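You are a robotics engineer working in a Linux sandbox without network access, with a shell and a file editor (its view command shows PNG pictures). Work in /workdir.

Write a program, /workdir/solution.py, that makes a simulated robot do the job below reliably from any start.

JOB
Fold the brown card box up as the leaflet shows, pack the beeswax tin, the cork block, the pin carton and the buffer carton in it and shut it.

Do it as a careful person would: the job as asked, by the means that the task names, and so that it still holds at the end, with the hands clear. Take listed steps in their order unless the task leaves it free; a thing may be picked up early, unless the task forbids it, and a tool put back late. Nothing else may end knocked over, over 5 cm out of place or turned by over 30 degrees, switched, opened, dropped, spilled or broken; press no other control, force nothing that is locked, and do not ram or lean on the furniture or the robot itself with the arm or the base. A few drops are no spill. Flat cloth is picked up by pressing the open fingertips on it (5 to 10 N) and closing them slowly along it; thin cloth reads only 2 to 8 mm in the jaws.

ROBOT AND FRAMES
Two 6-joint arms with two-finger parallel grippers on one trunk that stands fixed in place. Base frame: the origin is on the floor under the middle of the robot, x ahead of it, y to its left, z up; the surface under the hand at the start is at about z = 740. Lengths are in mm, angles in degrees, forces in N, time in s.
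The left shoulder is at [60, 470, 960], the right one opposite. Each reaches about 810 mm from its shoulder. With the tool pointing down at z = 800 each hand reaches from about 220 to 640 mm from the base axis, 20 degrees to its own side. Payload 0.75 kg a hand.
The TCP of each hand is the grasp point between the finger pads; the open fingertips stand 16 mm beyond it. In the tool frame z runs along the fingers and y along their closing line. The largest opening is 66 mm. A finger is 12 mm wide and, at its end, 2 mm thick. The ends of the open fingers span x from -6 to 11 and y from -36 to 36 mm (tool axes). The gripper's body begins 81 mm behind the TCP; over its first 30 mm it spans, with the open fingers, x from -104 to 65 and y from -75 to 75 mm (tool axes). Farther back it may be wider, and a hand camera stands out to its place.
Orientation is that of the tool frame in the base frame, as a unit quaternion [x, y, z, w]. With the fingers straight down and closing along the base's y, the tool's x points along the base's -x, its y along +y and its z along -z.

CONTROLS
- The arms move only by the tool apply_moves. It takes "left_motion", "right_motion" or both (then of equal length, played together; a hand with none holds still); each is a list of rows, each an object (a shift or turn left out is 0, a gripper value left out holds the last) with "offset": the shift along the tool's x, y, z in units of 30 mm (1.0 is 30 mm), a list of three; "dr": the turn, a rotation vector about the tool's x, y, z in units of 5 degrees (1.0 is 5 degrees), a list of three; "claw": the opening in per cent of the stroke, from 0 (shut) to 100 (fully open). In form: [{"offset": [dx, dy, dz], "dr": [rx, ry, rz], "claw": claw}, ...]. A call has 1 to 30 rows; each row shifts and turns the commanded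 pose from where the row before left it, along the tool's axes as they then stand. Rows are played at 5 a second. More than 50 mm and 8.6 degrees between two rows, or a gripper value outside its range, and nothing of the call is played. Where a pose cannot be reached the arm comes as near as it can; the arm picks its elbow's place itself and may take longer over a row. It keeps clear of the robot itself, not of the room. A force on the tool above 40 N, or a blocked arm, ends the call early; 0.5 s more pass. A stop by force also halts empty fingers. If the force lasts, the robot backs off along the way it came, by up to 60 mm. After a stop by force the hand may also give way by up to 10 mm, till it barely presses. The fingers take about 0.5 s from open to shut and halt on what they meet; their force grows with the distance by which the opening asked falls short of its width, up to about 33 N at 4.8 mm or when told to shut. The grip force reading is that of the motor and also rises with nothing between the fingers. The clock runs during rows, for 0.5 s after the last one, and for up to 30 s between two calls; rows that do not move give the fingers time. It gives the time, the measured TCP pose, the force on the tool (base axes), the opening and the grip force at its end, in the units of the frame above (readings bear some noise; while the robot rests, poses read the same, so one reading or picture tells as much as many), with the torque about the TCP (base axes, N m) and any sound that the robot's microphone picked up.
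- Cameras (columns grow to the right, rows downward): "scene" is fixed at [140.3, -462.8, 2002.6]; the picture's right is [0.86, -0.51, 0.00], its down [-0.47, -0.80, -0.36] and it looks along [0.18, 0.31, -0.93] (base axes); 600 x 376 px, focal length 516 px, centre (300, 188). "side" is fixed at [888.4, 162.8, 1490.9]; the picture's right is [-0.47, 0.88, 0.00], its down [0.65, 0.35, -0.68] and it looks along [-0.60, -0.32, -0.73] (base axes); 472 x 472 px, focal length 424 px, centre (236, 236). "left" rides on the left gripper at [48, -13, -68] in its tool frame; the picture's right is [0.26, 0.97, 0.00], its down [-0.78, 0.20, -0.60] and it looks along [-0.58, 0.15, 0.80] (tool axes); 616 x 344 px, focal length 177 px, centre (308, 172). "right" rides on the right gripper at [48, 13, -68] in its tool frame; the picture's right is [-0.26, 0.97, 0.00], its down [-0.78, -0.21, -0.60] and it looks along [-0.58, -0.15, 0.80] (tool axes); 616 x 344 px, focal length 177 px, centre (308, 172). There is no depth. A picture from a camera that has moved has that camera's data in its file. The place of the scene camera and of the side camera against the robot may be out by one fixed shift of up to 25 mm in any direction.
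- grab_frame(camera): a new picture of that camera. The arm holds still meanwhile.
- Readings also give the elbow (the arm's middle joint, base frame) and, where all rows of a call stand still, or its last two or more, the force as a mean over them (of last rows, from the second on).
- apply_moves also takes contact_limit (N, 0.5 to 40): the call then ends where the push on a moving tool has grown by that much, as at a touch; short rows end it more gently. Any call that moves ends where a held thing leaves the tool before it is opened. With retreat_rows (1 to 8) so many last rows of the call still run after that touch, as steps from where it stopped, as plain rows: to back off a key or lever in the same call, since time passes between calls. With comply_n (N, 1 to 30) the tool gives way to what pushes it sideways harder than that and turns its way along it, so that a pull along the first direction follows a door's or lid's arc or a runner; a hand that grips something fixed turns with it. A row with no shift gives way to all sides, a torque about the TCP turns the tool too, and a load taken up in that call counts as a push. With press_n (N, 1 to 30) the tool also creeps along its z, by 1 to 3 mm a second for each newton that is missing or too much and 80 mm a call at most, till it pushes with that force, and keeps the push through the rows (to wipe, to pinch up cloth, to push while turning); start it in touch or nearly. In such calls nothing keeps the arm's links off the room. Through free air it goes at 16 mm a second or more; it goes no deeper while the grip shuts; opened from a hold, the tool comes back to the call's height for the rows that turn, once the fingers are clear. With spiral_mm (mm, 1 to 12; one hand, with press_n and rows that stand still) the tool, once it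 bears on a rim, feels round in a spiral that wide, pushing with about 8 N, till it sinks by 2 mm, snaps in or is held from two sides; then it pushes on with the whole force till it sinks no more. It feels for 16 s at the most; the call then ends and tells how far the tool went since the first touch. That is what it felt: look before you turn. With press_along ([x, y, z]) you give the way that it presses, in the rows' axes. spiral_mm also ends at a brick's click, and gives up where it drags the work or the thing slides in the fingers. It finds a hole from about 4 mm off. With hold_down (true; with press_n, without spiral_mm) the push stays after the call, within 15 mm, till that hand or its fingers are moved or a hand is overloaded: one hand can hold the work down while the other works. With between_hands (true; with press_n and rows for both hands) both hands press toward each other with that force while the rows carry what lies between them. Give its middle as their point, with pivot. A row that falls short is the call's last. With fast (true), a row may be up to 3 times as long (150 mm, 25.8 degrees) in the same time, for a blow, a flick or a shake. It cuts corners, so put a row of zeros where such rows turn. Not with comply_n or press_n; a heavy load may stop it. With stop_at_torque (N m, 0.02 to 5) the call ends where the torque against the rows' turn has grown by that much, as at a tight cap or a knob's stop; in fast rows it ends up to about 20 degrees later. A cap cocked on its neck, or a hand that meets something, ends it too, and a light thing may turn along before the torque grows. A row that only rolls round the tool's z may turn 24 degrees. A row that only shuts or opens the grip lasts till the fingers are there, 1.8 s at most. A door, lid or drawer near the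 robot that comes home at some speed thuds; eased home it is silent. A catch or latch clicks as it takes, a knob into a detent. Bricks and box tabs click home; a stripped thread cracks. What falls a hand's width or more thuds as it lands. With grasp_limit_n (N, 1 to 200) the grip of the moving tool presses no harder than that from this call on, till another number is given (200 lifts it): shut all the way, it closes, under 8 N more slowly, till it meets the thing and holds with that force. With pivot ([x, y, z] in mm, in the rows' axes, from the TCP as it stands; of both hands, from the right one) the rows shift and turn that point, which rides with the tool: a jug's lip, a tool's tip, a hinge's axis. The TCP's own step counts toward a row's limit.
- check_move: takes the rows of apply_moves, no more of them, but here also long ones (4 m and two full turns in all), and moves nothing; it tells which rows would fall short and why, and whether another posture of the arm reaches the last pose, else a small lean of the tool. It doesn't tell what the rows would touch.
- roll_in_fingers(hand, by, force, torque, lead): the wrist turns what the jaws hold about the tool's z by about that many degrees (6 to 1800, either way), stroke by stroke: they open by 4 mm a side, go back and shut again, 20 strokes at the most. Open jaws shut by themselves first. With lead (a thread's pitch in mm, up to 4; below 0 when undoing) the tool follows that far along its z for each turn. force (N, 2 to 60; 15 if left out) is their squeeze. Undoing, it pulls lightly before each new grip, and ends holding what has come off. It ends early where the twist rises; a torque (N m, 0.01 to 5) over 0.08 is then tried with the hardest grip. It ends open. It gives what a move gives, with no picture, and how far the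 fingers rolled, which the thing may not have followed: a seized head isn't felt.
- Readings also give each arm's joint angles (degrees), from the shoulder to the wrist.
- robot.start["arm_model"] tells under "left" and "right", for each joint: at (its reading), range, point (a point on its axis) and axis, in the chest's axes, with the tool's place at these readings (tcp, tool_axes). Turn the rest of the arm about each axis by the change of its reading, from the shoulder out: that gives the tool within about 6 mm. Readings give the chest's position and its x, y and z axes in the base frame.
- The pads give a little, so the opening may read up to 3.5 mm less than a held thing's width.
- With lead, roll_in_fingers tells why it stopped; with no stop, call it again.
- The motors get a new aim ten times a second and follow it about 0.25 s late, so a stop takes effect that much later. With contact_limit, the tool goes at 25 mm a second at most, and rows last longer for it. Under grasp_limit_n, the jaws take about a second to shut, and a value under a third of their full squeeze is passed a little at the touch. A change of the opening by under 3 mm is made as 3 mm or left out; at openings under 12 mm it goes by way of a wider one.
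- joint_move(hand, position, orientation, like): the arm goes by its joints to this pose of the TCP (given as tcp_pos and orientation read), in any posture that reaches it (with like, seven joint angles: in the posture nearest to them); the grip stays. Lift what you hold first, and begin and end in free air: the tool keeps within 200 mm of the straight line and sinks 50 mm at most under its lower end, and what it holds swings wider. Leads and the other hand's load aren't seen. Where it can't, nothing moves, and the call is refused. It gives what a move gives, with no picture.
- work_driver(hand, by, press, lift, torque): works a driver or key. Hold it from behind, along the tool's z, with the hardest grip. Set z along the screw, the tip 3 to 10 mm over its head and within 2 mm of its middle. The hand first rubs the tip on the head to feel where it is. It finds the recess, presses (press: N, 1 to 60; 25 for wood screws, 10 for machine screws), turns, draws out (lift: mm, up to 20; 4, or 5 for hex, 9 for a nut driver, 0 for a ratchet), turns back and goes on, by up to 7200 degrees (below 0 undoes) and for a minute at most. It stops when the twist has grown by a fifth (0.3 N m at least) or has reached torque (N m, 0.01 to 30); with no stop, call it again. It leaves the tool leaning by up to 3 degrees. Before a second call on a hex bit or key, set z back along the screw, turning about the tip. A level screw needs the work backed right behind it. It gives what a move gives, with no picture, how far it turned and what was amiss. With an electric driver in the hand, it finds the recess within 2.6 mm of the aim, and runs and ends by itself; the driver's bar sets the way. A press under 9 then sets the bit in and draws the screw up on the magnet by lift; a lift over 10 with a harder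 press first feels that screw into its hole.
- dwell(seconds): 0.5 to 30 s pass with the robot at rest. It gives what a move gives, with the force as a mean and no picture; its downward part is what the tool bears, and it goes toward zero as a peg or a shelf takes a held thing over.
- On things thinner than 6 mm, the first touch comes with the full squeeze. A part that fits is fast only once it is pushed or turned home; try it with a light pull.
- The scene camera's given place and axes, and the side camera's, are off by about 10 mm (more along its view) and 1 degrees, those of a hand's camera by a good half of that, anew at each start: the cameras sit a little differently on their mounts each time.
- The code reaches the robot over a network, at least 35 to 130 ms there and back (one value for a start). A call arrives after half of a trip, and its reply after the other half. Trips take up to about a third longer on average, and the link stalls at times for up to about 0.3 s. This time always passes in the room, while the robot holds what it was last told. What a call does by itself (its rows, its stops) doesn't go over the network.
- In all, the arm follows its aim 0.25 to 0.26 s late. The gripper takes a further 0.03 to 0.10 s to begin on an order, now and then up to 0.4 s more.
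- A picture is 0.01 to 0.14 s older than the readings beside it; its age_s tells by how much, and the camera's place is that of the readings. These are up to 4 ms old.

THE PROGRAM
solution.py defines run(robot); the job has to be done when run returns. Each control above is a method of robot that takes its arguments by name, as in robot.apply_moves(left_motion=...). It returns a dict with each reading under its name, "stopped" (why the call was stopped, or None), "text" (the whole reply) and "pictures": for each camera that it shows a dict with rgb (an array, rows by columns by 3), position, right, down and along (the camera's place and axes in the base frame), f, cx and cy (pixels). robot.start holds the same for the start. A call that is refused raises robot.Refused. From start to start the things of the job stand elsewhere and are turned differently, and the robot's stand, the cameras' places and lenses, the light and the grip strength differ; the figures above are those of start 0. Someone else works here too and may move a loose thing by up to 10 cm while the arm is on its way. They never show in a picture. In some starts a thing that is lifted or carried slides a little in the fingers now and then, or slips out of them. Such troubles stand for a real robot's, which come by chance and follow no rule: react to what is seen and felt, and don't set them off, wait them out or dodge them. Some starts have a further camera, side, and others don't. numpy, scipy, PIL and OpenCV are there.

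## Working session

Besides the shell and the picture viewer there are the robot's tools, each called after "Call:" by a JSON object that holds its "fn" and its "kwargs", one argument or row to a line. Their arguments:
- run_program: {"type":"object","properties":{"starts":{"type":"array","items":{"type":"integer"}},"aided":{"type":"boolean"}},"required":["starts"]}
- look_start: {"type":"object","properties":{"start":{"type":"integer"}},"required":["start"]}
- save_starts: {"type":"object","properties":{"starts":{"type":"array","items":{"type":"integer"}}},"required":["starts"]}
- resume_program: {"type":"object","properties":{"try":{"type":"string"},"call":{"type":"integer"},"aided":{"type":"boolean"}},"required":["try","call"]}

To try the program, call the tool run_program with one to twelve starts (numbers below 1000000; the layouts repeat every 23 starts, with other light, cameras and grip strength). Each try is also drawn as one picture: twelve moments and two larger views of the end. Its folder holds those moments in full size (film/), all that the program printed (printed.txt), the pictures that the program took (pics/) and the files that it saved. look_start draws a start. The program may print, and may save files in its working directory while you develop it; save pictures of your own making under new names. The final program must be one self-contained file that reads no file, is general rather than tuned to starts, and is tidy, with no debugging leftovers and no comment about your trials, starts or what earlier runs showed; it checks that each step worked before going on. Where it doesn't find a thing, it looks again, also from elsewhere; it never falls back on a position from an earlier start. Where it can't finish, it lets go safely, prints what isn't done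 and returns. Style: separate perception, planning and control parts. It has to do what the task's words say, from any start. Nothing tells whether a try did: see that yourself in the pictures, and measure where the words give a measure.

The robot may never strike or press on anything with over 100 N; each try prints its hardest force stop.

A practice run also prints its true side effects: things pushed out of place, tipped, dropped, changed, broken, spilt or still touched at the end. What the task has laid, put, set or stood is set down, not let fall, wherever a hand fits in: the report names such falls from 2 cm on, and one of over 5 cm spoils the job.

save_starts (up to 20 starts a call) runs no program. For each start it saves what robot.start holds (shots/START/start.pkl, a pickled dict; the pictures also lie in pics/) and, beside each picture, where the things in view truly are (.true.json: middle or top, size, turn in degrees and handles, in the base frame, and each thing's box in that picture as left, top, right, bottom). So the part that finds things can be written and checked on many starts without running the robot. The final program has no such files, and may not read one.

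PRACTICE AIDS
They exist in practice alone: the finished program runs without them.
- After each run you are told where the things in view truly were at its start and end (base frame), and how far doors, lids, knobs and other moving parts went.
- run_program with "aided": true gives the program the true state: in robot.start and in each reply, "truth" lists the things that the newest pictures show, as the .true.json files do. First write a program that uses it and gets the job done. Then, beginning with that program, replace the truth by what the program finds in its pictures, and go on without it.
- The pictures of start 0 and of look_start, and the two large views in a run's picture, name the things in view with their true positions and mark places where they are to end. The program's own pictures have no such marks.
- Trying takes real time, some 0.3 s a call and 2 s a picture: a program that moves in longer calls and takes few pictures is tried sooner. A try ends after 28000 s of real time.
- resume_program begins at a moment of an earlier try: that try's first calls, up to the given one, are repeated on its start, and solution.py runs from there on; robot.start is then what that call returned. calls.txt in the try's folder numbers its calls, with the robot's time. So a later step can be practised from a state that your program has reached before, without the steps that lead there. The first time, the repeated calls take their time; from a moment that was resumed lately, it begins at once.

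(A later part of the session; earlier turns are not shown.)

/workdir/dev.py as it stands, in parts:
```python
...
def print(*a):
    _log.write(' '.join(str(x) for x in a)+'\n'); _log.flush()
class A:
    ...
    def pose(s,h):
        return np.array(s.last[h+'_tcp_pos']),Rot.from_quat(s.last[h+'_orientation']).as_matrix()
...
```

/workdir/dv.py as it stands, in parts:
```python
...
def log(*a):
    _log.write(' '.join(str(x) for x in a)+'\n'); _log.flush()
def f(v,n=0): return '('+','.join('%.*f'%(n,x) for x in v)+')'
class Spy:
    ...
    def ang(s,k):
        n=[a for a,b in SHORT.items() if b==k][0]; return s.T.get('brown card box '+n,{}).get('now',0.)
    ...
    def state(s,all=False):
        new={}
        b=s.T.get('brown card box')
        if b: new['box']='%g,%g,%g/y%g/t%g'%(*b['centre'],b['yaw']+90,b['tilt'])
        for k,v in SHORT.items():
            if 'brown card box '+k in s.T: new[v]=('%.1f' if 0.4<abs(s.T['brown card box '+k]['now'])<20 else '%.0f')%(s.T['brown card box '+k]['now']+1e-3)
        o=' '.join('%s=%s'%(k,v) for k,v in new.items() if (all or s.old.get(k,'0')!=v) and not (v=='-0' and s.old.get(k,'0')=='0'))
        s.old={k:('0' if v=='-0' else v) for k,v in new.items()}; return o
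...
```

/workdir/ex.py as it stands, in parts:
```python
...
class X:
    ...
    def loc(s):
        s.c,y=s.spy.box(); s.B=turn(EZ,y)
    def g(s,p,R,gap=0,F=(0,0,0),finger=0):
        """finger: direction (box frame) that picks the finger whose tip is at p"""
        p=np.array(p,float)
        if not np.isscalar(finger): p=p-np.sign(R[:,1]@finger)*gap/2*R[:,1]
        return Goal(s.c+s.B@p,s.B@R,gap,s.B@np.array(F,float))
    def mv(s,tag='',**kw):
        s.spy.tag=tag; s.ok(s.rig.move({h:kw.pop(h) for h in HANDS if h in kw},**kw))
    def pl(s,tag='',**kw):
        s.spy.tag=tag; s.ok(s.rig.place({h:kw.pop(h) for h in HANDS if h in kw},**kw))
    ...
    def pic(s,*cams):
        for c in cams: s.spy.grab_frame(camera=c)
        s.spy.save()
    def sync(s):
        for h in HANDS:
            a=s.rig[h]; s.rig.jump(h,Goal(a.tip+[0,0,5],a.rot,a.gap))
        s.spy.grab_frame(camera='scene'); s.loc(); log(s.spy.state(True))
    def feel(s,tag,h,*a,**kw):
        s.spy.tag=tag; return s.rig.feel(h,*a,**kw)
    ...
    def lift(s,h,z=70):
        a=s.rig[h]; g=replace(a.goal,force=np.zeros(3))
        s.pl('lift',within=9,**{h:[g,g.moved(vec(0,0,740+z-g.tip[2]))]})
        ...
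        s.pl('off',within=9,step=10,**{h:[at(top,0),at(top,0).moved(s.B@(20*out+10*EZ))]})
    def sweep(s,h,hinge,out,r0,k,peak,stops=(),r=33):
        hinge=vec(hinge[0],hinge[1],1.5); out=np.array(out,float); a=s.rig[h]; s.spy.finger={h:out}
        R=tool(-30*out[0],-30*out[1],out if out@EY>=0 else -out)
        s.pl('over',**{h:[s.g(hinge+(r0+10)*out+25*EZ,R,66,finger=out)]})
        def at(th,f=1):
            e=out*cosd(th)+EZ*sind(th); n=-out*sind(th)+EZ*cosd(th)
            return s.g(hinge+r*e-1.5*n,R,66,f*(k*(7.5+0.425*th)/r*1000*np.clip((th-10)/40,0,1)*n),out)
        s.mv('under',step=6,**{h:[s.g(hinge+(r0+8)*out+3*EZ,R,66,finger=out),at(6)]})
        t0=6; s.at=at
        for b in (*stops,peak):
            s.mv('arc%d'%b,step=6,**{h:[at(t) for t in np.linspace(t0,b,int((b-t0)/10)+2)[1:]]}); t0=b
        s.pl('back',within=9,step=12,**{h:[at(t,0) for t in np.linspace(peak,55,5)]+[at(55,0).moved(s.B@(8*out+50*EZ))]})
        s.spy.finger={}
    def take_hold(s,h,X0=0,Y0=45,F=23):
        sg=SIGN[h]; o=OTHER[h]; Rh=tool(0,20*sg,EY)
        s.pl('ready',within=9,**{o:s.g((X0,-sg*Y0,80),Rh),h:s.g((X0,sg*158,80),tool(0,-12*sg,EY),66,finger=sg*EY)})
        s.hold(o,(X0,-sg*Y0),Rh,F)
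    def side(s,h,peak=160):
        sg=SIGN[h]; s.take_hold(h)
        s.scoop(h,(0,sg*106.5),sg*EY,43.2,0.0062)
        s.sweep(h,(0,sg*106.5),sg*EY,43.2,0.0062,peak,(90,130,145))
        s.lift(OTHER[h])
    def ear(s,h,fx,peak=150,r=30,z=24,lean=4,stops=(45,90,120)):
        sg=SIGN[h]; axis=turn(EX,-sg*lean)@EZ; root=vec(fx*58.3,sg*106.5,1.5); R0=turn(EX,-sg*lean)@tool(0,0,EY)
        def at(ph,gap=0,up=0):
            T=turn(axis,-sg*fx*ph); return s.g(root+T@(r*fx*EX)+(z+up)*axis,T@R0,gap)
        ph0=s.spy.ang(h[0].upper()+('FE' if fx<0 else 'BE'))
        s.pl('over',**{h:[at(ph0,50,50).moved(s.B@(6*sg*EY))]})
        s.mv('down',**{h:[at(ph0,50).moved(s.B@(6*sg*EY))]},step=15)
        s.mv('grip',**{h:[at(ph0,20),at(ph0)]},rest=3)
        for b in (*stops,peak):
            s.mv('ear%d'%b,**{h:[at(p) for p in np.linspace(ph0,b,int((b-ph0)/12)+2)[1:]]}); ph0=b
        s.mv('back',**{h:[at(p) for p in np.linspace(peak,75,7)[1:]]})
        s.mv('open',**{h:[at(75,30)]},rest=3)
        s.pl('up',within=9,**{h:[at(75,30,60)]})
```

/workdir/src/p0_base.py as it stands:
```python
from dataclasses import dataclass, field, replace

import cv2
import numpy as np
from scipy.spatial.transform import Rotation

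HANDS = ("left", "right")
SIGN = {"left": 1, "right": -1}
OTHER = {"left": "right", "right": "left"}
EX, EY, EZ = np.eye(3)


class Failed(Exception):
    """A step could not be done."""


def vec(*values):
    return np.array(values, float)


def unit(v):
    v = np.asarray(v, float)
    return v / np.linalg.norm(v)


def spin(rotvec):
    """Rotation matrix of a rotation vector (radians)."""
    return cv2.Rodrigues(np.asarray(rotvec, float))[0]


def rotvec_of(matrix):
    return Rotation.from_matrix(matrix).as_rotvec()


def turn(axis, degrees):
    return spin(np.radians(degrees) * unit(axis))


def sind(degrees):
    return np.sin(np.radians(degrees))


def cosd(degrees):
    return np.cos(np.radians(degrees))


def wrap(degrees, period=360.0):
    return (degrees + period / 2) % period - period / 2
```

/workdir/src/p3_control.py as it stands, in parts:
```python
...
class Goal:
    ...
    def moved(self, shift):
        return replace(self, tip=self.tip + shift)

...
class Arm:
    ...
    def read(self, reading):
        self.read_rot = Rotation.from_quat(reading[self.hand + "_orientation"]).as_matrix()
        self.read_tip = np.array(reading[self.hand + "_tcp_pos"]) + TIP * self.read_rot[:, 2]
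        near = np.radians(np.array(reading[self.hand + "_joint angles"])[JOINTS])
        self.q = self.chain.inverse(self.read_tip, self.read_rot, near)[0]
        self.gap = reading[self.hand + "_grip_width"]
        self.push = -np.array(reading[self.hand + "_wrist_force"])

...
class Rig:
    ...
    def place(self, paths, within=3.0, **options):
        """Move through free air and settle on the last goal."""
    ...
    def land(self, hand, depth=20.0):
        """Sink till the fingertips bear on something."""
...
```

Call:
{"fn": "run_program", "kwargs": {
  "starts": [18],
  "aided": true
}}

```text
start 18: the program crashed; ended at 98 s after 32 calls; force stops 0; side effects: care box is still touched; care box left front ear is still touched; picture: runs/019_start18/film.png
truly, at the start (base frame, mm): brown card box middle [319.0, -54.0, 741.0], turned -85.0 degrees; beeswax tin middle [325.0, 183.0, 758.0], turned 134.0 degrees; brown card box inside top [321.0, -54.0, 743.0], turned -85.0 degrees; cork block middle [385.0, 240.0, 758.0], turned 142.0 degrees; pin carton middle [312.0, -390.0, 758.0], turned 54.0 degrees; buffer carton middle [384.0, -433.0, 758.0], turned 65.0 degrees; brown card box left side middle [308.0, 74.0, 741.0], turned to 0.0 degrees (shut 90.0, open 0.0); brown card box left back ear middle [391.0, 80.0, 741.0], turned to 0.0 degrees (shut 90.0, open 0.0); brown card box left front ear middle [223.0, 67.0, 741.0], turned to -0.0 degrees (shut 90.0, open 0.0); finish goods board middle [360.0, 216.0, 744.0], turned 134.0 degrees; brown card box right side middle [330.0, -182.0, 741.0], turned to 0.0 degrees (shut 90.0, open 0.0); brown card box left lid wing middle [473.0, 77.0, 741.0], turned to 0.0 degrees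 (shut 90.0, open 0.0); brown card box back wall middle [402.0, -47.0, 741.0], turned to -0.0 degrees (shut 90.0, open 0.0); brown card box right back ear middle [412.0, -174.0, 741.0], turned to 0.0 degrees (shut 90.0, open 0.0); brown card box right front ear middle [245.0, -188.0, 741.0], turned to -0.0 degrees (shut 90.0, open 0.0); brown card box front wall middle [236.0, -61.0, 741.0], turned to -0.0 degrees (shut 90.0, open 0.0)
truly, at the end (base frame, mm): brown card box middle [322.0, -57.0, 741.0], turned -86.0 degrees; beeswax tin middle [325.0, 183.0, 758.0], turned 134.0 degrees; brown card box inside top [324.0, -57.0, 743.0], turned -86.0 degrees; cork block middle [385.0, 240.0, 758.0], turned 142.0 degrees; pin carton middle [312.0, -390.0, 758.0], turned 54.0 degrees; buffer carton middle [384.0, -433.0, 758.0], turned 65.0 degrees; brown card box left front ear middle [260.0, 21.0, 766.0], turned to 91.7 degrees (shut 90.0, open 0.0); brown card box left side middle [315.0, 52.0, 763.0], turned to 83.4 degrees (shut 90.0, open 0.0); brown card box right side middle [331.0, -185.0, 742.0], turned to 0.1 degrees (shut 90.0, open 0.0); brown card box front wall middle [239.0, -63.0, 741.0], turned to 0.0 degrees (shut 90.0, open 0.0); brown card box back wall middle [405.0, -52.0, 741.0], turned to 0.1 degrees (shut 90.0, open 0.0); brown card box wall top middle [214.0, -64.0, 742.0], turned to -0.0 degrees (shut 90.0, open 0.0); brown card box right front ear middle [246.0, -191.0, 742.0], turned to 0.0 degrees (shut 90.0, open 0.0); brown card box inner wall middle [190.0, -66.0, 742.0], turned to -0.0 degrees (shut 90.0, open 0.0); brown card box right back ear middle [413.0, -179.0, 742.0], turned to 0.1 degrees (shut 90.0, open 0.0); brown card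 box left back ear middle [397.0, 57.0, 763.0], turned to 0.1 degrees (shut 90.0, open 0.0)
truly, parts that move: brown card box left side turns from 90 (shut) to 0 (open) degrees: 0 at the start, 0 to 129.3 on the way, 83.4 at the end; brown card box left back ear turns from 90 (shut) to 0 (open) degrees: 0 at the start, 0 to 0.1 on the way, 0.1 at the end; brown card box left front ear turns from 90 (shut) to 0 (open) degrees: -0 at the start, -0 to 91.7 on the way, 91.7 at the end; brown card box right side turns from 90 (shut) to 0 (open) degrees: 0 at the start, 0 to 0.1 on the way, 0.1 at the end; brown card box left lid wing turns from 90 (shut) to 0 (open) degrees: 0 at the start, 0 to 0 on the way, 0 at the end; brown card box back wall turns from 90 (shut) to 0 (open) degrees: -0 at the start, -0 to 0.1 on the way, 0.1 at the end; brown card box right back ear turns from 90 (shut) to 0 (open) degrees: 0 at the start, 0 to 0.1 on the way, 0.1 at the end; brown card box right front ear turns from 90 (shut) to 0 (open) degrees: -0 at the start, -0 to -0 on the way, 0 at the end
Traceback (most recent call last):
  File "solution.py", line 21, in run
    x.ear('left',-1); x.pic('scene','left','right','side')
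    ~~~~~^^^^^^^^^^^
  File "/workdir/ex.py", line 87, in ear
    s.mv('ear%d'%b,**{h:[at(p) for p in np.linspace(ph0,b,int((b-ph0)/12)+2)[1:]]}); ph0=b
    ~~~~^^^^^^^^^^^^^^^^^^^^^^^^^^^^^^^^^^^^^^^^^^^^^^^^^^^^^^^^^^^^^^^^^^^^^^^^^^^
  File "/workdir/ex.py", line 17, in mv
    s.spy.tag=tag; s.ok(s.rig.move({h:kw.pop(h) for h in HANDS if h in kw},**kw))
                        ~~~~~~~~~~^^^^^^^^^^^^^^^^^^^^^^^^^^^^^^^^^^^^^^^^^^^^^^
  File "/workdir/src/p3_control.py", line 200, in move
    self.add_rows(rows, {h: starts[h].toward(ends[h], k / count) for h in paths})
    ~~~~~~~~~~~~~^^^^^^^^^^^^^^^^^^^^^^^^^^^^^^^^^^^^^^^^^^^^^^^^^^^^^^^^^^^^^^^^
  File "/workdir/src/p3_control.py", line 213, in add_rows
    ends = {hand: self[hand].command_for(goal) for hand, goal in goals.items()}
                  ~~~~~~~~~~~~~~~~~~~~~~^^^^^^
  File "/workdir/src/p3_control.py", line 120, in command_for
    raise Failed(f"the {self.hand} hand cannot reach {np.round(goal.tip)}")
p0_base.Failed: the left hand cannot reach [268.  20. 767.]
```

```bash
cd /workdir; ./L | tail -n +10
```

```text
#9 land L(-0.2,157.3,-1.1) e(-0.2,-1.4,-8.1) P(1,-2,-8)   |  
#10 push L(1.1,152.7,-0.8) e(6.4,0.8,0.7) P(3,-19,-1)   | box=322,-57,741/y4/t0 LS=0.5 
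#11 arc L(2.5,145.3,24.5) e(7.6,5.3,-5.0) P(0,-16,-4)   | LS=37 
theta 36 hinge off -0.4 dz -1.1
#12 off L(-5.6,158.7,37.1) e(-0.1,-1.2,-2.4) P(-2,4,1)   | LS=15.2 
#13 over L(-4.5,164.2,23.9) e(0.6,0.9,-1.7) P(-2,3,3)   |  
#14 under L(-3.0,142.6,1.3) e(2.3,-0.4,-1.0) P(1,-3,-1)   |  
#15 arc L(-8.9,86.1,29.1) e(-4.9,-6.1,1.2) P(0,-4,-4)   | LS=125 
#16 back L(-5.0,134.4,21.2) e(0.1,-0.1,-1.4) P(-2,3,1)   | LS=63 
#17 arc L(-11.1,86.0,28.1) e(-7.2,-6.2,0.3) P(0,-4,-3)   | LS=125 
#18 back L(-5.3,134.1,20.6) e(-0.1,-0.4,-2.0) P(0,1,2)   | LS=66 
#19 arc L(-11.0,83.9,29.3) e(-7.2,-8.4,1.3) P(1,-4,-4)   | LS=127 
#20 back L(-5.4,134.6,21.5) e(-0.5,0.1,-1.1) P(-1,3,1)   | LS=69 
#21 arc L(-10.3,84.6,28.5) e(-6.5,-7.6,0.7) P(1,-4,-4)   | LS=127 
#22   | LS=129 
#23 back L(-5.2,133.7,22.5) e(-0.2,-0.7,0.0) P(-1,1,-0)   | LS=77 
#24 arc L(-11.0,84.3,28.8) e(-7.1,-8.0,0.9) P(1,-3,-4)   | LS=127 
#25 back L(-5.3,133.8,22.4) e(-0.2,-0.7,-0.2) P(-1,3,1)   | LS=77 
#26   |  
#27 up L(-5.7,141.1,83.4) e(-1.1,-1.4,0.8) P(-1,2,2)   |  
#28 over L(-87,118,74) e(1.2,0.6,-1.1) P(1,-3,0) w50  |  
#29 down L(-88,115,24) e(-0.1,1.2,-1.3) P(0,-1,-2) w50  |  
#30 grip L(-88,110,24) e(-0.2,1.9,-1.6) P(1,-7,-4) w2  | LS=85 LFE=5.4 
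#31 ear45 L(-77,88,26) e(2.4,0.7,-0.5) P(2,-5,-2) w2  | LS=84 LFE=48 
#32 ear90 L(-52,79,28) e(6.0,0.7,0.0) P(0,-4,-0) w2  | LS=83 LFE=92 
```

```bash
cd /workdir; cat > src/p1_model.py <<'E'
from p0_base import *

# ----------------------------------------------------------------------------
# The box. Its frame lies on the table under the middle of the base, with X
# toward the lid, Y to the left and Z up.
# ----------------------------------------------------------------------------

CARD = 3.0


@dataclass
class Panel:
    parent: str
    hinge: np.ndarray       # a point on its crease
    out: np.ndarray         # from the crease toward the free edge, when flat
    outline: np.ndarray


def make_panels():
    panels = {}

    def add(name, parent, hinge, out, outline):
        panels[name] = Panel(parent, vec(*hinge, CARD / 2), out, np.array(outline, float))

    def strip(x0, y0, x1, y1):
        return [(x0, -y0), (x1, -y1), (x1, y1), (x0, y0)]

    add("base", "", (0, 0), EX, strip(-61.5, 106.5, 61.5, 106.5))
    add("front wall", "base", (-61.5, 0), -EX, strip(-61.5, 105.5, -104.6, 105.5))
    add("wall top", "front wall", (-104.6, 0), -EX, strip(-104.6, 104, -111.1, 104))
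    add("inner wall", "wall top", (-111.1, 0), -EX, strip(-111.1, 103.5, -150.5, 100))
    add("back wall", "base", (61.5, 0), EX, strip(61.5, 105, 104.7, 105))
    add("lid", "back wall", (104.7, 0), EX, strip(104.7, 102, 217.5, 102))
    add("flap", "lid", (217.5, 0), EX, strip(217.5, 96, 252.5, 85.5))
    for hand, s in SIGN.items():
        side, flip = hand + " side", vec(1, s)
        add(side, "base", (0, s * 106.5), s * EY, flip * [
            (-58.3, 106.5), (58.3, 106.5), (58.3, 149.7), (-58.3, 149.7)])
        add(hand + " front ear", side, (-58.3, s * 128), -EX, flip * [
            (-58.3, 109.5), (-58.3, 147.6), (-94, 147.6), (-112.5, 138), (-112.5, 109.5)])
        add(hand + " back ear", side, (58.3, s * 128), EX, flip * [
            (58.3, 110), (58.3, 147.6), (90, 147.6), (109, 137.5), (109, 110)])
        add(hand + " wing", "lid", (160, s * 102), s * EY, flip * [
            (110, 102), (119, 117.5), (150, 137), (198, 137), (211, 102)])
    return panels


PANELS = make_panels()


def panel_frames(angles):
    """Turn and shift that carry each panel from the flat blank to its folded place."""
    frames = {"": (np.eye(3), np.zeros(3))}
    for name, panel in PANELS.items():
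        rot, shift = frames[panel.parent]
        fold = turn(np.cross(panel.out, EZ), angles.get(name, 0.0))
        frames[name] = rot @ fold, shift + rot @ (panel.hinge - fold @ panel.hinge)
    return frames
E
cat > col.py <<'E'
import sys; sys.path.insert(0,'/workdir/src')
from p1_model import *
NAMES={'LS':'left side','RS':'right side','LFE':'left front ear','RFE':'right front ear','LBE':'left back ear','RBE':'right back ear','FW':'front wall','WT':'wall top','IW':'inner wall','BW':'back wall','LID':'lid','FLAP':'flap','LW':'left wing','RW':'right wing'}
BACK={v:k for k,v in NAMES.items()}
def tool(lx,ly,close):
    z=unit([np.tan(np.radians(lx)),np.tan(np.radians(ly)),-1]); y=unit(np.array(close,float)-z*(z@close))
    return np.column_stack([np.cross(y,z),y,z])
def boxpts(x,y,h,st=4):
    ax=[np.linspace(a,b,int(abs(b-a)/st)+2) for a,b in(x,y,h)]; G=np.stack(np.meshgrid(*ax,indexing='ij'),-1)
    m=np.zeros(G.shape[:3],bool); m[[0,-1]]=m[:,[0,-1]]=True; m[:,:,[0,-1]]=True
    return G[m]*[1,1,-1]
def grip(gap):
    P={}
    for n,s in(('f+',1),('f-',-1)):
        o=[]
        for h in np.arange(0,87,2.):
            w=min(5.5+.287*h,25); o.append(boxpts((-w,w),(gap/2+.07*h,gap/2+2+.42*h),(h,h),2))
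        o=np.vstack(o); w=np.minimum(5.5-.287*o[:,2],25)
        o=o[(abs(abs(o[:,0])-w)<1e-6)|(abs(o[:,1]-gap/2+.07*o[:,2])<1e-6)|(abs(o[:,1]-gap/2-2+.42*o[:,2])<1e-6)]
        P[n]=np.unique(o,axis=0)*[1,s,1]
    P['body']=boxpts((-37,37),(-77,77),(87,120)); P['cam']=boxpts((40,65),(-25,25),(86,110)); P['d405']=boxpts((-105,-60),(-22,22),(103,155)); P['wrist']=boxpts((-60,37),(-35,35),(120,230))
    return P
def pdist(p,outline):
    o=outline; a=o; b=np.roll(o,-1,0); d=b-a
    t=np.clip(np.einsum('nij,ij->ni',p[:,None,:2]-a,d)/(d*d).sum(1),0,1); e=np.linalg.norm(p[:,None,:2]-a-t[...,None]*d,axis=2).min(1)
    r=p[:,None,:2]-a; cr=d[:,0]*r[...,1]-d[:,1]*r[...,0]; ins=(cr>0).all(1)|(cr<0).all(1)
    dz=abs(p[:,2]-1.5)-1.5
    return np.where(ins,dz,np.hypot(e,np.maximum(dz,0)))
def cloud(tip,R,gap,finger=None):
    tip=np.array(tip,float)
    if finger is not None: tip=tip-np.sign(R[:,1]@finger)*gap/2*R[:,1]
    return {n:p@R.T+tip for n,p in grip(gap).items()}
def check(C,ang={},xb=330,lim=15,pose=None,other=None):
    F=panel_frames({NAMES[k]:v for k,v in ang.items()}); out=[]
    for n,p in C.items():
        q=p if pose is None else (p-pose[1])@pose[0]
        for k,pan in PANELS.items():
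            R,t=F[k]; d=pdist((q-t)@R,pan.outline).min()
            if d<lim: out.append('%s/%s %.0f'%(n,BACK.get(k,k),d))
        dx=p[:,0]-(180-xb); dz=np.maximum(46-p[:,2],p[:,2]-110); d=np.where((dx<0)&(dz<0),np.maximum(dx,dz),np.hypot(np.maximum(dx,0),np.maximum(dz,0))).min()
        if d<lim+10: out.append('%s/PLAT %.0f'%(n,d))
        if p[:,2].min()<lim and n[0]!='f': out.append('%s/TABLE %.0f'%(n,p[:,2].min()))
    if other:
        from scipy.spatial import cKDTree
        T=cKDTree(np.vstack(list(other.values())))
        for n,p in C.items():
            d=T.query(p)[0].min()
            if d<lim+15: out.append('%s/HAND %.0f'%(n,d))
    return ', '.join(out)
E
python - <<'E'
from col import *
A=dict(LS=82,RS=82,LFE=62,RFE=62)
for roll in (5,10):
  Rb=turn(EX,roll); p0=vec(0,-106.5,0); pose=(Rb,p0-Rb@p0+vec(0,0,5))
  for lx,ly,yaw in((-15,-35,0),(-15,-35,30),(-20,-30,30),(-20,-35,50),(-10,-40,30)):
    R=tool(lx,ly,turn(EZ,yaw)@EY)
    print(roll,lx,ly,yaw,check(cloud((-112,92,6),R,66,EY),A,pose=pose))
for lx,ly,yaw in((-15,-35,0),(-15,-35,30),(-20,-35,50)):
  R=tool(lx,ly,turn(EZ,yaw)@EY)
  for th in(20,40,60,90):
    e=vec(-cosd(th),0,sind(th)); n=vec(sind(th),0,cosd(th))
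    print(lx,ly,yaw,th,check(cloud(vec(-61.5,92,1.5)+55*e-12*n,R,66,EY),dict(A,FW=th,LFE=80,RFE=80),lim=8))
E
```

```text
5 -15 -35 0 f+/FW 2, f+/WT 2, f+/IW 1, f+/PLAT 24, f-/LFE 8, body/PLAT 15, cam/PLAT -5
5 -15 -35 30 f+/FW 3, f+/WT 0, f+/IW -1, f+/PLAT 14, f-/base 5, f-/FW 3, f-/LS 15, f-/LFE 10, body/LS 10, body/PLAT 1, cam/PLAT 13
5 -20 -30 30 f+/FW 1, f+/WT -1, f+/IW -1, f+/PLAT 22, f-/base 2, f-/FW -1, f-/LFE 14, body/LS 2, body/LFE 14, body/PLAT 10, cam/PLAT 21
5 -20 -35 50 f+/FW 2, f+/WT -1, f+/IW -1, f+/PLAT 19, f-/base -1, f-/FW 1, f-/LS -1, body/LS -1, body/PLAT 8
5 -10 -40 30 f+/FW 6, f+/WT 2, f+/IW -1, f+/PLAT 6, f-/base 10, f-/FW 9, f-/LS 9, f-/LFE 6, body/PLAT -7, cam/PLAT 6
10 -15 -35 0 f+/FW 14, f+/WT 14, f+/IW 14, f+/PLAT 24, f-/FW 7, f-/WT 8, f-/IW 10, f-/LFE -1, body/LS 3, body/LFE 7, body/PLAT 15, cam/PLAT -5, d405/LS 4
10 -15 -35 30 f+/FW 12, f+/WT 8, f+/IW 6, f+/PLAT 14, f-/base -1, f-/FW -1, f-/LS -0, f-/LFE 4, body/LS -1, body/LFE 7, body/PLAT 1, cam/PLAT 13
10 -20 -30 30 f+/FW 7, f+/WT 4, f+/IW 3, f+/PLAT 22, f-/base -1, f-/FW -1, f-/LS 12, f-/LFE 11, body/LS -1, body/LFE 2, body/PLAT 10, cam/PLAT 21
10 -20 -35 50 f+/FW 6, f+/WT 2, f+/IW 2, f+/PLAT 19, f-/base -1, f-/FW 4, f-/LS -1, body/LS -1, body/LFE 5, body/PLAT 8
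10 -10 -40 30 f+/WT 12, f+/IW 9, f+/PLAT 6, f-/base -1, f-/FW -1, f-/LS -1, f-/LFE -1, body/LS 6, body/LFE 14, body/PLAT -7, cam/PLAT 6
-15 -35 0 20 f+/FW 2, f+/WT -1, f+/IW -1, body/PLAT 9, cam/PLAT -10
-15 -35 0 40 f+/FW 6, f+/WT 1, f+/IW -1, body/PLAT 15, cam/PLAT 6
-15 -35 0 60 f+/WT 3, f+/IW -1
-15 -35 0 90 f+/WT 6, f+/IW -1, f-/IW 1
-15 -35 30 20 f+/FW 5, f+/WT 1, f+/IW -1, f+/PLAT 9, f-/LFE 1, body/PLAT -4, cam/PLAT 8
-15 -35 30 40 f+/WT 2, f+/IW -1, f+/PLAT 14, body/PLAT 2
-15 -35 30 60 f+/WT 5, f+/IW 1, body/PLAT 16
-15 -35 30 90 f+/WT 7, f+/IW 2
-20 -35 50 20 f+/FW 6, f+/WT 2, f+/IW -1, f+/PLAT 14, f-/LFE 2, body/PLAT 3
-20 -35 50 40 f+/WT 4, f+/IW -1, body/PLAT 10
-20 -35 50 60 f+/WT 6, f+/IW -1
-20 -35 50 90 f+/WT 8, f+/IW 4
```

```bash
cd /workdir; python - <<'E'
s=open('ex.py').read()
s=s.replace("def sweep(s,h,hinge,out,r0,k,peak,stops=(),r=33):","def sweep(s,h,hinge,out,r0,k,peak,stops=(),r=33,wait=0):")
s=s.replace("""        s.pl('back',within=9,step=12""","""        if wait: s.spy.dwell(seconds=wait)
        s.pl('back',within=9,step=12""")
s=s.replace("def side(s,h,peak=160):","def side(s,h,peak=125):").replace("0.0062,peak,(90,130,145))","0.0062,peak,wait=30)")
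s=s.replace("stops=(45,90,120)):","stops=(),wait=20):").replace("        s.mv('back',**{h:[at(p) for p in np.linspace(peak,75,7)[1:]]})","        s.spy.dwell(seconds=wait)\n        s.mv('back',**{h:[at(p) for p in np.linspace(peak,75,4)[1:]]})")
s+='''    def pitch(s,top=85,L0=40,Xg=-40,zg=14,F=6):
        hinge=vec(-61.5,0,1.5)
        def at(h,ps,gap=0,f=0,up=0):
            sg=SIGN[h]; S=turn(EX,-sg*6); T=turn(EY,-ps); R=S@tool(-L0,0,EY)
            p=vec(Xg,sg*106.5,1.5)+zg*S@EZ-up*R[:,2]
            return s.g(hinge+T@(p-hinge)+np.interp(ps,[5,35],[0,70])*EX,T@R,gap,-f*EZ)
        both=lambda fn:{h:fn(h) for h in HANDS}
        s.pl('over',**both(lambda h:[at(h,0,36,up=70)]))
        s.mv('down',step=15,**both(lambda h:[at(h,0,36)]))
        s.mv('grip',rest=3,**both(lambda h:[at(h,0)]))
        a=0
        for b in (20,45,65,top):
            s.mv('pitch%d'%b,swing=4,**both(lambda h:[at(h,p,0,F*min(1,p/45)) for p in np.linspace(a,b,5)[1:]])); a=b
        s.pic('side'); s.spy.dwell(seconds=30)
        s.mv('return',swing=4,**both(lambda h:[at(h,p) for p in np.linspace(top,0,18)[1:]]))
        s.mv('open',rest=2,**both(lambda h:[at(h,0,30)]))
        s.pl('up',within=9,**both(lambda h:[at(h,0,30,up=70)]))
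'''
open('ex.py','w').write(s)
E
cat > solution.py <<'E'
import sys; sys.path.insert(0,'/workdir')
from ex import *
def run(robot):
    x=X(robot); x.sync()
    for h in HANDS: x.side(h); x.pic('scene'); x.loc()
    for h in ('right','left'):
        x.take_hold(h,20); x.ear(h,-1,104); x.lift(OTHER[h]); x.pic('scene'); x.loc()
    x.pitch(); x.pic('scene','left','right','side')
E
```

```text
(no output)
```

Call:
{"fn": "run_program", "kwargs": {
  "starts": [18],
  "aided": true
}}

```text
start 18: the program ran to its end; ended at 266 s after 85 calls; force stops 0; side effects: none; picture: runs/020_start18/film.png
truly, at the start (base frame, mm): brown card box middle [319.0, -54.0, 741.0], turned -85.0 degrees; beeswax tin middle [325.0, 183.0, 758.0], turned 134.0 degrees; brown card box inside top [321.0, -54.0, 743.0], turned -85.0 degrees; cork block middle [385.0, 240.0, 758.0], turned 142.0 degrees; pin carton middle [312.0, -390.0, 758.0], turned 54.0 degrees; buffer carton middle [384.0, -433.0, 758.0], turned 65.0 degrees; brown card box left side middle [308.0, 74.0, 741.0], turned to 0.0 degrees (shut 90.0, open 0.0); brown card box left back ear middle [391.0, 80.0, 741.0], turned to 0.0 degrees (shut 90.0, open 0.0); brown card box left front ear middle [223.0, 67.0, 741.0], turned to -0.0 degrees (shut 90.0, open 0.0); finish goods board middle [360.0, 216.0, 744.0], turned 134.0 degrees; brown card box right side middle [330.0, -182.0, 741.0], turned to 0.0 degrees (shut 90.0, open 0.0); brown card box left lid wing middle [473.0, 77.0, 741.0], turned to 0.0 degrees (shut 90.0, open 0.0); brown card box back wall middle [402.0, -47.0, 741.0], turned to -0.0 degrees (shut 90.0, open 0.0); brown card box right back ear middle [412.0, -174.0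, 741.0], turned to 0.0 degrees (shut 90.0, open 0.0); brown card box right front ear middle [245.0, -188.0, 741.0], turned to -0.0 degrees (shut 90.0, open 0.0); brown card box front wall middle [236.0, -61.0, 741.0], turned to -0.0 degrees (shut 90.0, open 0.0)
truly, at the end (base frame, mm): brown card box middle [334.0, -63.0, 742.0], turned -83.0 degrees; beeswax tin middle [325.0, 183.0, 758.0], turned 134.0 degrees; brown card box inside top [336.0, -63.0, 743.0], turned -83.0 degrees; cork block middle [385.0, 240.0, 758.0], turned 142.0 degrees; pin carton middle [312.0, -390.0, 758.0], turned 54.0 degrees; buffer carton middle [384.0, -433.0, 758.0], turned 65.0 degrees; brown card box left side middle [321.0, 48.0, 763.0], turned to 76.1 degrees (shut 90.0, open 0.0); brown card box right side middle [349.0, -190.0, 744.0], turned to 6.0 degrees (shut 90.0, open 0.0); brown card box left back ear middle [403.0, 58.0, 762.0], turned to 0.2 degrees (shut 90.0, open 0.0); brown card box left front ear middle [250.0, 18.0, 768.0], turned to 56.1 degrees (shut 90.0, open 0.0); brown card box right back ear middle [431.0, -180.0, 744.0], turned to 1.3 degrees (shut 90.0, open 0.0); brown card box right front ear middle [265.0, -199.0, 749.0], turned to 10.6 degrees (shut 90.0, open 0.0); brown card box back wall middle [417.0, -53.0, 742.0], turned to -0.0 degrees (shut 90.0, open 0.0); brown card box front wall middle [252.0, -73.0, 746.0], turned to 11.3 degrees (shut 90.0, open 0.0); brown card box left lid wing middle [483.0, 74.0, 742.0], turned to 0.1 degrees (shut 90.0, open 0.0); brown card box wall top middle [227.0, -76.0, 751.0], turned to 1.2 degrees (shut 90.0, open 0.0)
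truly, parts that move: brown card box left side turns from 90 (shut) to 0 (open) degrees: 0 at the start, 0 to 127.9 on the way, 76.1 at the end; brown card box left back ear turns from 90 (shut) to 0 (open) degrees: 0 at the start, 0 to 0.2 on the way, 0.2 at the end; brown card box left front ear turns from 90 (shut) to 0 (open) degrees: -0 at the start, -0 to 106.3 on the way, 56.1 at the end; brown card box right side turns from 90 (shut) to 0 (open) degrees: 0 at the start, 0 to 6.6 on the way, 6 at the end; brown card box left lid wing turns from 90 (shut) to 0 (open) degrees: 0 at the start, 0 to 0.1 on the way, 0.1 at the end; brown card box back wall turns from 90 (shut) to 0 (open) degrees: -0 at the start, -10.4 to 2.9 on the way, -0 at the end; brown card box right back ear turns from 90 (shut) to 0 (open) degrees: 0 at the start, 0 to 2.4 on the way, 1.3 at the end; brown card box right front ear turns from 90 (shut) to 0 (open) degrees: -0 at the start, -0 to 23.4 on the way, 10.6 at the end
```

```bash
cd /workdir; ./L | tail -n +14 | grep -v -E "hold|touch|over|ready|lift|land"
```

```text
#12 off L(-3.9,158.4,36.7) e(0.3,-1.9,-2.7) P(-2,4,1)   | LS=17.6 
#14 under L(-2.7,143.4,1.0) e(1.9,-0.0,-1.3) P(1,-3,-2)   |  
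#15 arc125 L(-6.0,86.9,28.4) e(-2.9,-5.9,0.2) P(0,-5,-4)   | LS=125 
#16   | box=321,-57,741/y4/t0 LS=128 
#17 back L(-5.1,139.3,76.6) e(-1.7,0.7,0.0) P(-2,2,3)   | LS=76 
#19  pic scene |  
#23 press L(-0,45,-1) e(0.8,-1.0,0.3) P(-2,3,-20)   | box=323,-56,741/y4/t0 
#26 push R(-0.3,-148.6,0.5) e(2.9,0.0,0.9) P(4,16,-4)   | box=323,-55,741/y5/t0 
#27 arc R(-11.2,-116.3,28.1) e(-9.9,19.3,-1.5) P(0,-0,3)   | RS=6.6 
theta 42 hinge off -22.6 dz -0.4
#28 off R(-4.8,-154.7,36.9) e(-2.0,1.0,-3.3) P(-3,-2,2)   |  
#30 under R(0.9,-132.2,3.1) e(3.5,-0.2,0.3) P(3,3,-3)   | RS=3.6 
#31 arc125 R(-13.8,-68.5,27.4) e(-13.1,12.9,-1.3) P(3,2,-2)   | RS=5.7 
#32   |  
#33 back R(-3.2,-127.0,76.5) e(-0.9,0.3,-0.8) P(1,-1,3)   |  
#35  pic scene |  
#39 press L(20,45,-2) e(0.7,-2.5,0.1) P(-3,6,-23)   | box=325,-57,741/y5/t0 
#41 down R(-87,-114,26) e(1.7,0.0,0.1) P(-1,-1,-2) w50  |  
#42 grip R(-86,-107,26) e(2.6,0.9,0.6) P(2,2,-0)   |  
#43 ear104 R(-51,-78,29) e(0.4,1.1,1.3) P(3,2,-0)   |  
#44   | box=324,-57,741/y5/t0 RS=5.8 
#45 back R(-64,-80,28) e(0.7,-0.6,0.3) P(-3,-3,2)   |  
#46 open R(-65,-80,28) e(0.2,-0.3,0.5) P(-1,-1,2) w30  |  
#47 up R(-65,-83,90) e(-0.3,1.0,3.0) P(0,0,2) w30  |  
#49  pic scene |  
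#53 press R(21,-46,1) e(1.0,-0.7,-0.2) P(-4,-3,-18)   |  
#54  R(21,-46,1) e(0.9,-0.8,-0.2) P(-2,-4,-19)   |  
#56  L(-88,122,71) e(-0.2,4.0,-3.9) P(-0,-1,-2) w50  |  
#57  L(-89,121,72) e(-0.9,3.6,-3.7) P(0,-2,0) w50  |  
#58 down L(-87,112,27) e(1.0,-2.4,1.2) P(1,-3,-1) w50  |  
#59 grip L(-88,107,28) e(0.5,-2.6,2.8) P(2,-8,-8) w3  | box=325,-58,741/y5/t0 LS=88 LFE=9.5 
#60 ear104 L(-44,80,30) e(6.6,-0.1,2.7) P(0,-8,0) w2  | LS=86 LFE=106 
#61   | box=325,-59,741/y5/t0 
#62 back L(-62,79,30) e(4.4,-1.8,2.8) P(-2,0,4) w2  | LFE=78 
#63 open L(-64,76,32) e(1.7,-5.2,4.9) P(-1,4,3) w30  | LS=76 LFE=63 
#64 up L(-64,81,94) e(1.2,-4.3,6.6) P(0,1,3) w30  | box=324,-59,741/y5/t0 
#66  pic scene |  
#68  L(6,112,71) e(1.2,-1.8,2.1) P(2,-3,-1) w36  |  
#69  L(6,112,70) e(1.0,-1.7,1.3) P(-1,1,-0) w36  |  
#70 down L(-40,109,14) e(-0.3,0.9,-1.3) P(-1,1,-1) w36 R(-41,-109,15) e(-1.2,-0.8,-0.1) P(0,-0,-2) w36  |  
#71 grip L(-41,115,13) e(-1.0,0.5,-2.7) P(1,-2,-4) w2 R(-52,-102,15) e(-1.5,-0.8,-0.9) P(1,-0,-1)   | box=331,-62,741/y8/t0 LS=81 RS=5.9 LFE=62 
#72 pitch20 L(-40,114,18) e(-7.1,2.5,-4.3) P(-1,4,2) w2 R(-42,-105,20) e(-1.2,-0.4,-2.0) P(-4,-2,2)   | box=351,-58,754/y7/t9 LS=82 RFE=5.4 FW=5.8 WT=1.9 IW=1.3 BW=-9.4 
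#73 pitch45 L(-34,113,20) e(-3.7,6.2,-6.8) P(-2,5,1) w2 R(-38,-113,21) e(-3.7,-3.9,-5.6) P(-4,-1,1)   | box=371,-52,755/y6/t10 LS=83 RFE=5.5 FW=5.7 WT=2.4 IW=1.7 BW=-10.4 
#74 pitch65 L(-30,108,25) e(4.0,5.3,-1.8) P(-2,2,-5) w2 R(-39,-118,21) e(-1.5,-5.0,-5.7) P(-2,-3,2)   | box=365,-49,766/y6/t19 LS=84 LFE=63 RFE=10.8 FW=17.1 WT=1.9 IW=1.4 BW=-0 
#75 pitch85 L(-27,104,33) e(11.4,1.1,8.5) P(-1,-4,-21) w2 R(-48,-114,18) e(-2.2,-1.3,-5.8) P(-1,-1,-1)   | box=363,-48,767/y7/t25 LS=80 LFE=64 RFE=23 FW=25 WT=1.4 BW=-0.6 
#76  pic side |  
#77   | box=362,-49,767/y7/t25 LFE=65 
#78 return L(-37,115,20) e(11.4,-0.4,4.6) P(1,-3,-2) w2 R(-47,-100,19) e(8.6,0.1,3.9) P(3,1,-1)   | box=338,-63,747/y7/t4 LS=81 RS=6.0 LFE=56 RFE=10.7 RBE=2.4 FW=11.5 WT=1.3 IW=1.3 BW=2.9 
#79  L(-39,115,18) e(4.2,0.1,2.7) P(1,-3,-4) w2 R(-51,-101,15) e(0.5,-0.4,-0.3) P(5,2,-1)   | box=333,-63,746/y7/t4 RBE=2.3 FW=12.8 
#80 open L(-41,115,17) e(3.1,-0.3,1.8) P(1,-1,-1) w30 R(-52,-101,15) e(0.6,-0.5,-0.2) P(1,0,0) w30  | box=334,-63,742/y7/t0 LS=76 RFE=10.6 RBE=1.3 FW=11.3 WT=1.2 BW=0 
#81 up L(1,121,69) e(0.8,1.9,0.0) P(-1,1,1) w30 R(-7,-109,69) e(0.3,-0.9,-0.1) P(-0,-0,1) w30  |  
#82  pic scene |  
#83  pic left |  
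#84  pic right |  
#85  pic side |  
```

```bash
cd /workdir; cat > solution.py <<'E'
import sys; sys.path.insert(0,'/workdir')
from ex import *
def trial(s,h,tilt,N):
    sg=SIGN[h]; out=sg*EY; r=43.2; k=0.0062; nm=h[0].upper()+'S'
    hinge=vec(0,sg*106.5,0); a=s.rig[h]; s.loc()
    R=tool(0,-tilt*sg,EY); P=hinge+(r+9)*out
    s.pl('over',**{h:[s.g(P+40*EZ,R,66,finger=out),s.g(P+7*EZ,R,66,finger=out)]})
    s.rig.land(h)
    dz=a.tip[2]-s.g(P,R,66,finger=out).tip[2]; hinge=hinge+dz*EZ; P=P+dz*EZ
    s.feel('push',h,[s.g(P-11*out,R,66,finger=out),s.g(P-11*out,R,66,-N/2*out,out),s.g(P-11*out,R,66,-N*out,out)],step=1.5,rest=2)
    hinge=hinge+((a.tip-a.goal.tip)@(s.B@out)-2)*out
    def at(th,f=1):
        e=out*cosd(th)+EZ*sind(th); n=-out*sind(th)+EZ*cosd(th)
        return s.g(hinge+r*e,R,66,f*((1.0+0.8*k*min(th,7.5+0.425*th)/r*1000)*n-N*e),out)
    ft=lambda: s.B.T@(a.tip-s.c)+sg*33*s.B.T@a.rot[:,1]
    p0=ft(); o='%s tilt%d N%d  P%s y%.1f:'%(h,tilt,N,f(s.B.T@a.push),p0[1])
    for th in (0,2,4,7,10,14):
        s.mv('arc',step=5,**{h:[at(th)]}); p=ft()-p0; t=s.spy.ang(nm); P=s.B.T@a.push
        o+=' [z%.1f e%.1f y%.1f P%.0f,%.0f]'%(p[2],r*sind(t),-sg*p[1],-sg*P[1],P[2])
    log(o)
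    s.pl('off',within=9,step=10,**{h:[at(14,0),at(14,0).moved(s.B@(20*out+10*EZ))]})
def run(robot):
    x=X(robot); x.spy.quiet=True; x.sync()
    for h in ('right','left'):
        x.take_hold(h)
        for tilt,N in ((12,9),(8,9),(8,14),(20,14)): trial(x,h,tilt,N)
        x.lift(h); x.lift(OTHER[h]); x.pic('scene'); x.loc(); log(x.spy.state(True))
E
```

```text
(no output)
```

Call:
{"fn": "run_program", "kwargs": {
  "starts": [18],
  "aided": true
}}

```text
start 18: the program ran to its end; ended at 131 s after 102 calls; force stops 1, the hardest at 42 N; side effects: none; picture: runs/021_start18/film.png
truly, at the start (base frame, mm): brown card box middle [319.0, -54.0, 741.0], turned -85.0 degrees; beeswax tin middle [325.0, 183.0, 758.0], turned 134.0 degrees; brown card box inside top [321.0, -54.0, 743.0], turned -85.0 degrees; cork block middle [385.0, 240.0, 758.0], turned 142.0 degrees; pin carton middle [312.0, -390.0, 758.0], turned 54.0 degrees; buffer carton middle [384.0, -433.0, 758.0], turned 65.0 degrees; brown card box left side middle [308.0, 74.0, 741.0], turned to 0.0 degrees (shut 90.0, open 0.0); brown card box left back ear middle [391.0, 80.0, 741.0], turned to 0.0 degrees (shut 90.0, open 0.0); brown card box left front ear middle [223.0, 67.0, 741.0], turned to -0.0 degrees (shut 90.0, open 0.0); finish goods board middle [360.0, 216.0, 744.0], turned 134.0 degrees; brown card box right side middle [330.0, -182.0, 741.0], turned to 0.0 degrees (shut 90.0, open 0.0); brown card box left lid wing middle [473.0, 77.0, 741.0], turned to 0.0 degrees (shut 90.0, open 0.0); brown card box back wall middle [402.0, -47.0, 741.0], turned to -0.0 degrees (shut 90.0, open 0.0); brown card box right back ear middle [412.0, -174.0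, 741.0], turned to 0.0 degrees (shut 90.0, open 0.0); brown card box right front ear middle [245.0, -188.0, 741.0], turned to -0.0 degrees (shut 90.0, open 0.0); brown card box front wall middle [236.0, -61.0, 741.0], turned to -0.0 degrees (shut 90.0, open 0.0)
truly, at the end (base frame, mm): brown card box middle [336.0, -100.0, 741.0], turned -80.0 degrees; beeswax tin middle [325.0, 183.0, 758.0], turned 134.0 degrees; brown card box inside top [337.0, -100.0, 743.0], turned -80.0 degrees; cork block middle [385.0, 240.0, 758.0], turned 142.0 degrees; pin carton middle [312.0, -390.0, 758.0], turned 54.0 degrees; buffer carton middle [384.0, -433.0, 758.0], turned 65.0 degrees; brown card box left side middle [314.0, 27.0, 742.0], turned to 0.0 degrees (shut 90.0, open 0.0); brown card box front wall middle [253.0, -114.0, 742.0], turned to 0.0 degrees (shut 90.0, open 0.0); brown card box left back ear middle [395.0, 40.0, 742.0], turned to 0.2 degrees (shut 90.0, open 0.0); brown card box back wall middle [418.0, -86.0, 741.0], turned to 0.0 degrees (shut 90.0, open 0.0); brown card box left front ear middle [230.0, 12.0, 742.0], turned to 0.2 degrees (shut 90.0, open 0.0); brown card box wall top middle [229.0, -118.0, 742.0], turned to -0.0 degrees (shut 90.0, open 0.0); brown card box right side middle [357.0, -226.0, 742.0], turned to 0.7 degrees (shut 90.0, open 0.0); brown card box inner wall middle [205.0, -122.0, 742.0], turned to -0.0 degrees (shut 90.0, open 0.0); brown card box right front ear middle [273.0, -240.0, 742.0], turned to 0.1 degrees (shut 90.0, open 0.0); brown card box right back ear middle [438.0, -212.0, 742.0], turned to 0.2 degrees (shut 90.0, open 0.0)
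truly, parts that move: brown card box left side turns from 90 (shut) to 0 (open) degrees: 0 at the start, -0.1 to 4.1 on the way, 0 at the end; brown card box left back ear turns from 90 (shut) to 0 (open) degrees: 0 at the start, 0 to 0.2 on the way, 0.2 at the end; brown card box left front ear turns from 90 (shut) to 0 (open) degrees: -0 at the start, -0 to 0.2 on the way, 0.2 at the end; brown card box right side turns from 90 (shut) to 0 (open) degrees: 0 at the start, -0.1 to 7.3 on the way, 0.7 at the end; brown card box left lid wing turns from 90 (shut) to 0 (open) degrees: 0 at the start, 0 to 0 on the way, 0 at the end; brown card box back wall turns from 90 (shut) to 0 (open) degrees: -0 at the start, -0 to 0.1 on the way, 0 at the end; brown card box right back ear turns from 90 (shut) to 0 (open) degrees: 0 at the start, 0 to 0.2 on the way, 0.2 at the end; brown card box right front ear turns from 90 (shut) to 0 (open) degrees: -0 at the start, -0 to 0.1 on the way, 0.1 at the end
```

```bash
cd /workdir; ./L
```

```text
box=319,-54,741/y5/t0 LS=0 RS=0 LFE=0 RFE=0 LBE=0 RBE=0 FW=0 BW=0 LW=0
right tilt12 N9  P(4,15,-7) y-147.8: [z-0.3 e-0.1 y0.1 P18,-13] [z-0.1 e0.0 y0.1 P14,2] [z0.1 e0.2 y0.2 P12,1] [z0.6 e0.6 y0.3 P11,3] [z1.8 e2.0 y0.3 P10,4] [z4.2 e4.4 y0.4 P11,4]
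right tilt8 N9  P(6,17,-4) y-147.0: [z-0.4 e-0.1 y0.3 P19,-14] [z-0.2 e0.0 y0.4 P15,2] [z-0.1 e0.2 y0.5 P13,3] [z0.0 e0.2 y0.6 P13,4] [z0.7 e0.9 y0.4 P13,4] [z3.4 e3.7 y0.6 P12,4]
right tilt8 N14  P(3,21,-2) y-145.6: [z-0.3 e0.5 y0.0 P25,-18] [z-0.0 e0.5 y-0.0 P20,1] [z0.4 e1.0 y0.1 P20,1] [z0.7 e1.4 y0.4 P20,2] [z0.9 e1.7 y0.5 P18,4] [z2.1 e2.9 y0.5 P16,5]
right tilt20 N14  P(5,24,-7) y-150.9: [z-0.1 e0.5 y0.1 P18,-9] [z0.0 e0.5 y-0.0 P14,-1] [z0.0 e0.5 y-0.0 P13,3] [z1.2 e1.5 y0.1 P11,4] [z3.2 e3.7 y0.1 P12,4] [z4.9 e5.5 y0.5 P14,4]
box=323,-50,741/y7/t0 LS=0 RS=0.7 LFE=0 RFE=0 LBE=0 RBE=0 FW=0 WT=0 IW=0 BW=0 LW=0
left tilt12 N9  P(2,-20,-1) y148.3: [z-0.7 e-0.0 y0.4 P18,-12] [z-0.6 e0.0 y0.2 P11,1] [z-0.5 e0.1 y0.2 P11,2] [z0.5 e1.2 y0.1 P10,4] [z0.7 e1.7 y0.4 P13,4] [z2.2 e3.1 y0.2 P13,4]
left tilt8 N9  P(4,-25,-4) y150.3: [z-0.1 e-0.1 y0.1 P15,-6] [z-0.1 e-0.0 y0.2 P13,-4] [z-0.1 e0.0 y0.2 P10,2] [z0.4 e0.5 y-0.1 P13,3] [z0.9 e1.1 y-0.1 P13,5] [z2.4 e2.5 y0.1 P13,5]
#79 push L(-1,123,5) e(4.4,0.5,0.9) P(-0,1,1)   | box=332,-63,741/y5/t0 LS=1.4 stopped in row 13 (right hand): the force on the tool passed its limit at 42 N (the readin
left tilt8 N14  P(-0,1,1) y148.1: [z7.2 e0.5 y27.1 P-0,3] [z10.4 e0.5 y28.9 P-4,3] [z11.4 e0.5 y29.3 P-3,3] [z11.5 e0.5 y27.8 P-0,1] [z13.5 e0.5 y28.1 P-0,3] [z15.9 e0.5 y28.1 P-1,3]
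left tilt20 N14  P(-0,1,1) y117.1: [z-7.6 e-0.0 y29.0 P10,-12] [z-7.5 e-0.0 y29.3 P-1,0] [z-7.2 e-0.0 y29.3 P-1,1] [z-7.3 e0.0 y30.1 P-4,3] [z-4.5 e0.0 y30.7 P-4,3] [z-2.8 e0.0 y30.5 P-4,3]
box=336,-100,741/y10/t0 LS=0 RS=0.7 LFE=0 RFE=0 LBE=0 RBE=0 FW=0 WT=0 IW=0 BW=0 LW=0
```

```bash
cd /workdir; cat > solution.py <<'E'
import sys; sys.path.insert(0,'/workdir')
from ex import *
def trial(s,h,tilt,G,ths=(0,4,8,12,16,20)):
    sg=SIGN[h]; out=sg*EY; r=43.2; k=0.0062; nm=h[0].upper()+'S'
    hinge=vec(0,sg*106.5,0); a=s.rig[h]; s.loc()
    R=tool(0,-tilt*sg,EY); P=hinge+(r+7)*out
    s.pl('over',**{h:[s.g(P+40*EZ,R,66,finger=out),s.g(P+7*EZ,R,66,finger=out)]})
    s.rig.land(h)
    ft=lambda: s.B.T@(a.tip-s.c)+sg*a.gap/2*s.B.T@a.rot[:,1]
    st=lambda: 'z%.1f y%.1f w%.1f g%.1f P%.0f,%.0f'%(ft()[2],sg*ft()[1],a.gap,s.rig.reading[h+'_grasp_force'],-sg*(s.B.T@a.push)[1],a.push[2])
    log(h,tilt,G,'landed',st())
    g0=replace(a.goal,gap=0); s.mv('shut',**{h:[g0]},rest=6,grasp_limit_n=G); log('   shut',st())
    s.mv('shut',**{h:[g0]},rest=6); log('   shut',st())
    def at(th):
        e=out*cosd(th)+EZ*sind(th); n=-out*sind(th)+EZ*cosd(th)
        return replace(g0.moved(s.B@(r*(e-out))),force=s.B@((1.0+0.8*k*min(th,7.5+0.425*th)/r*1000)*n))
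    for th in ths:
        s.mv('arc',step=5,**{h:[at(th)]}); log('   %d e%.1f'%(th,r*sind(s.spy.ang(nm))),st())
    s.pl('off',within=9,step=10,**{h:[replace(a.goal,gap=66),replace(a.goal,gap=66).moved(s.B@(20*out+10*EZ))]})
    log(s.spy.state())
def run(robot):
    x=X(robot); x.spy.quiet=True; x.sync()
    for h in ('right','left'):
        x.take_hold(h)
        trial(x,h,10,4); trial(x,h,10,7,(8,16,45))
        x.lift(h); x.lift(OTHER[h]); x.pic('scene'); x.loc(); log(x.spy.state(True))
E
```

```text
(no output)
```

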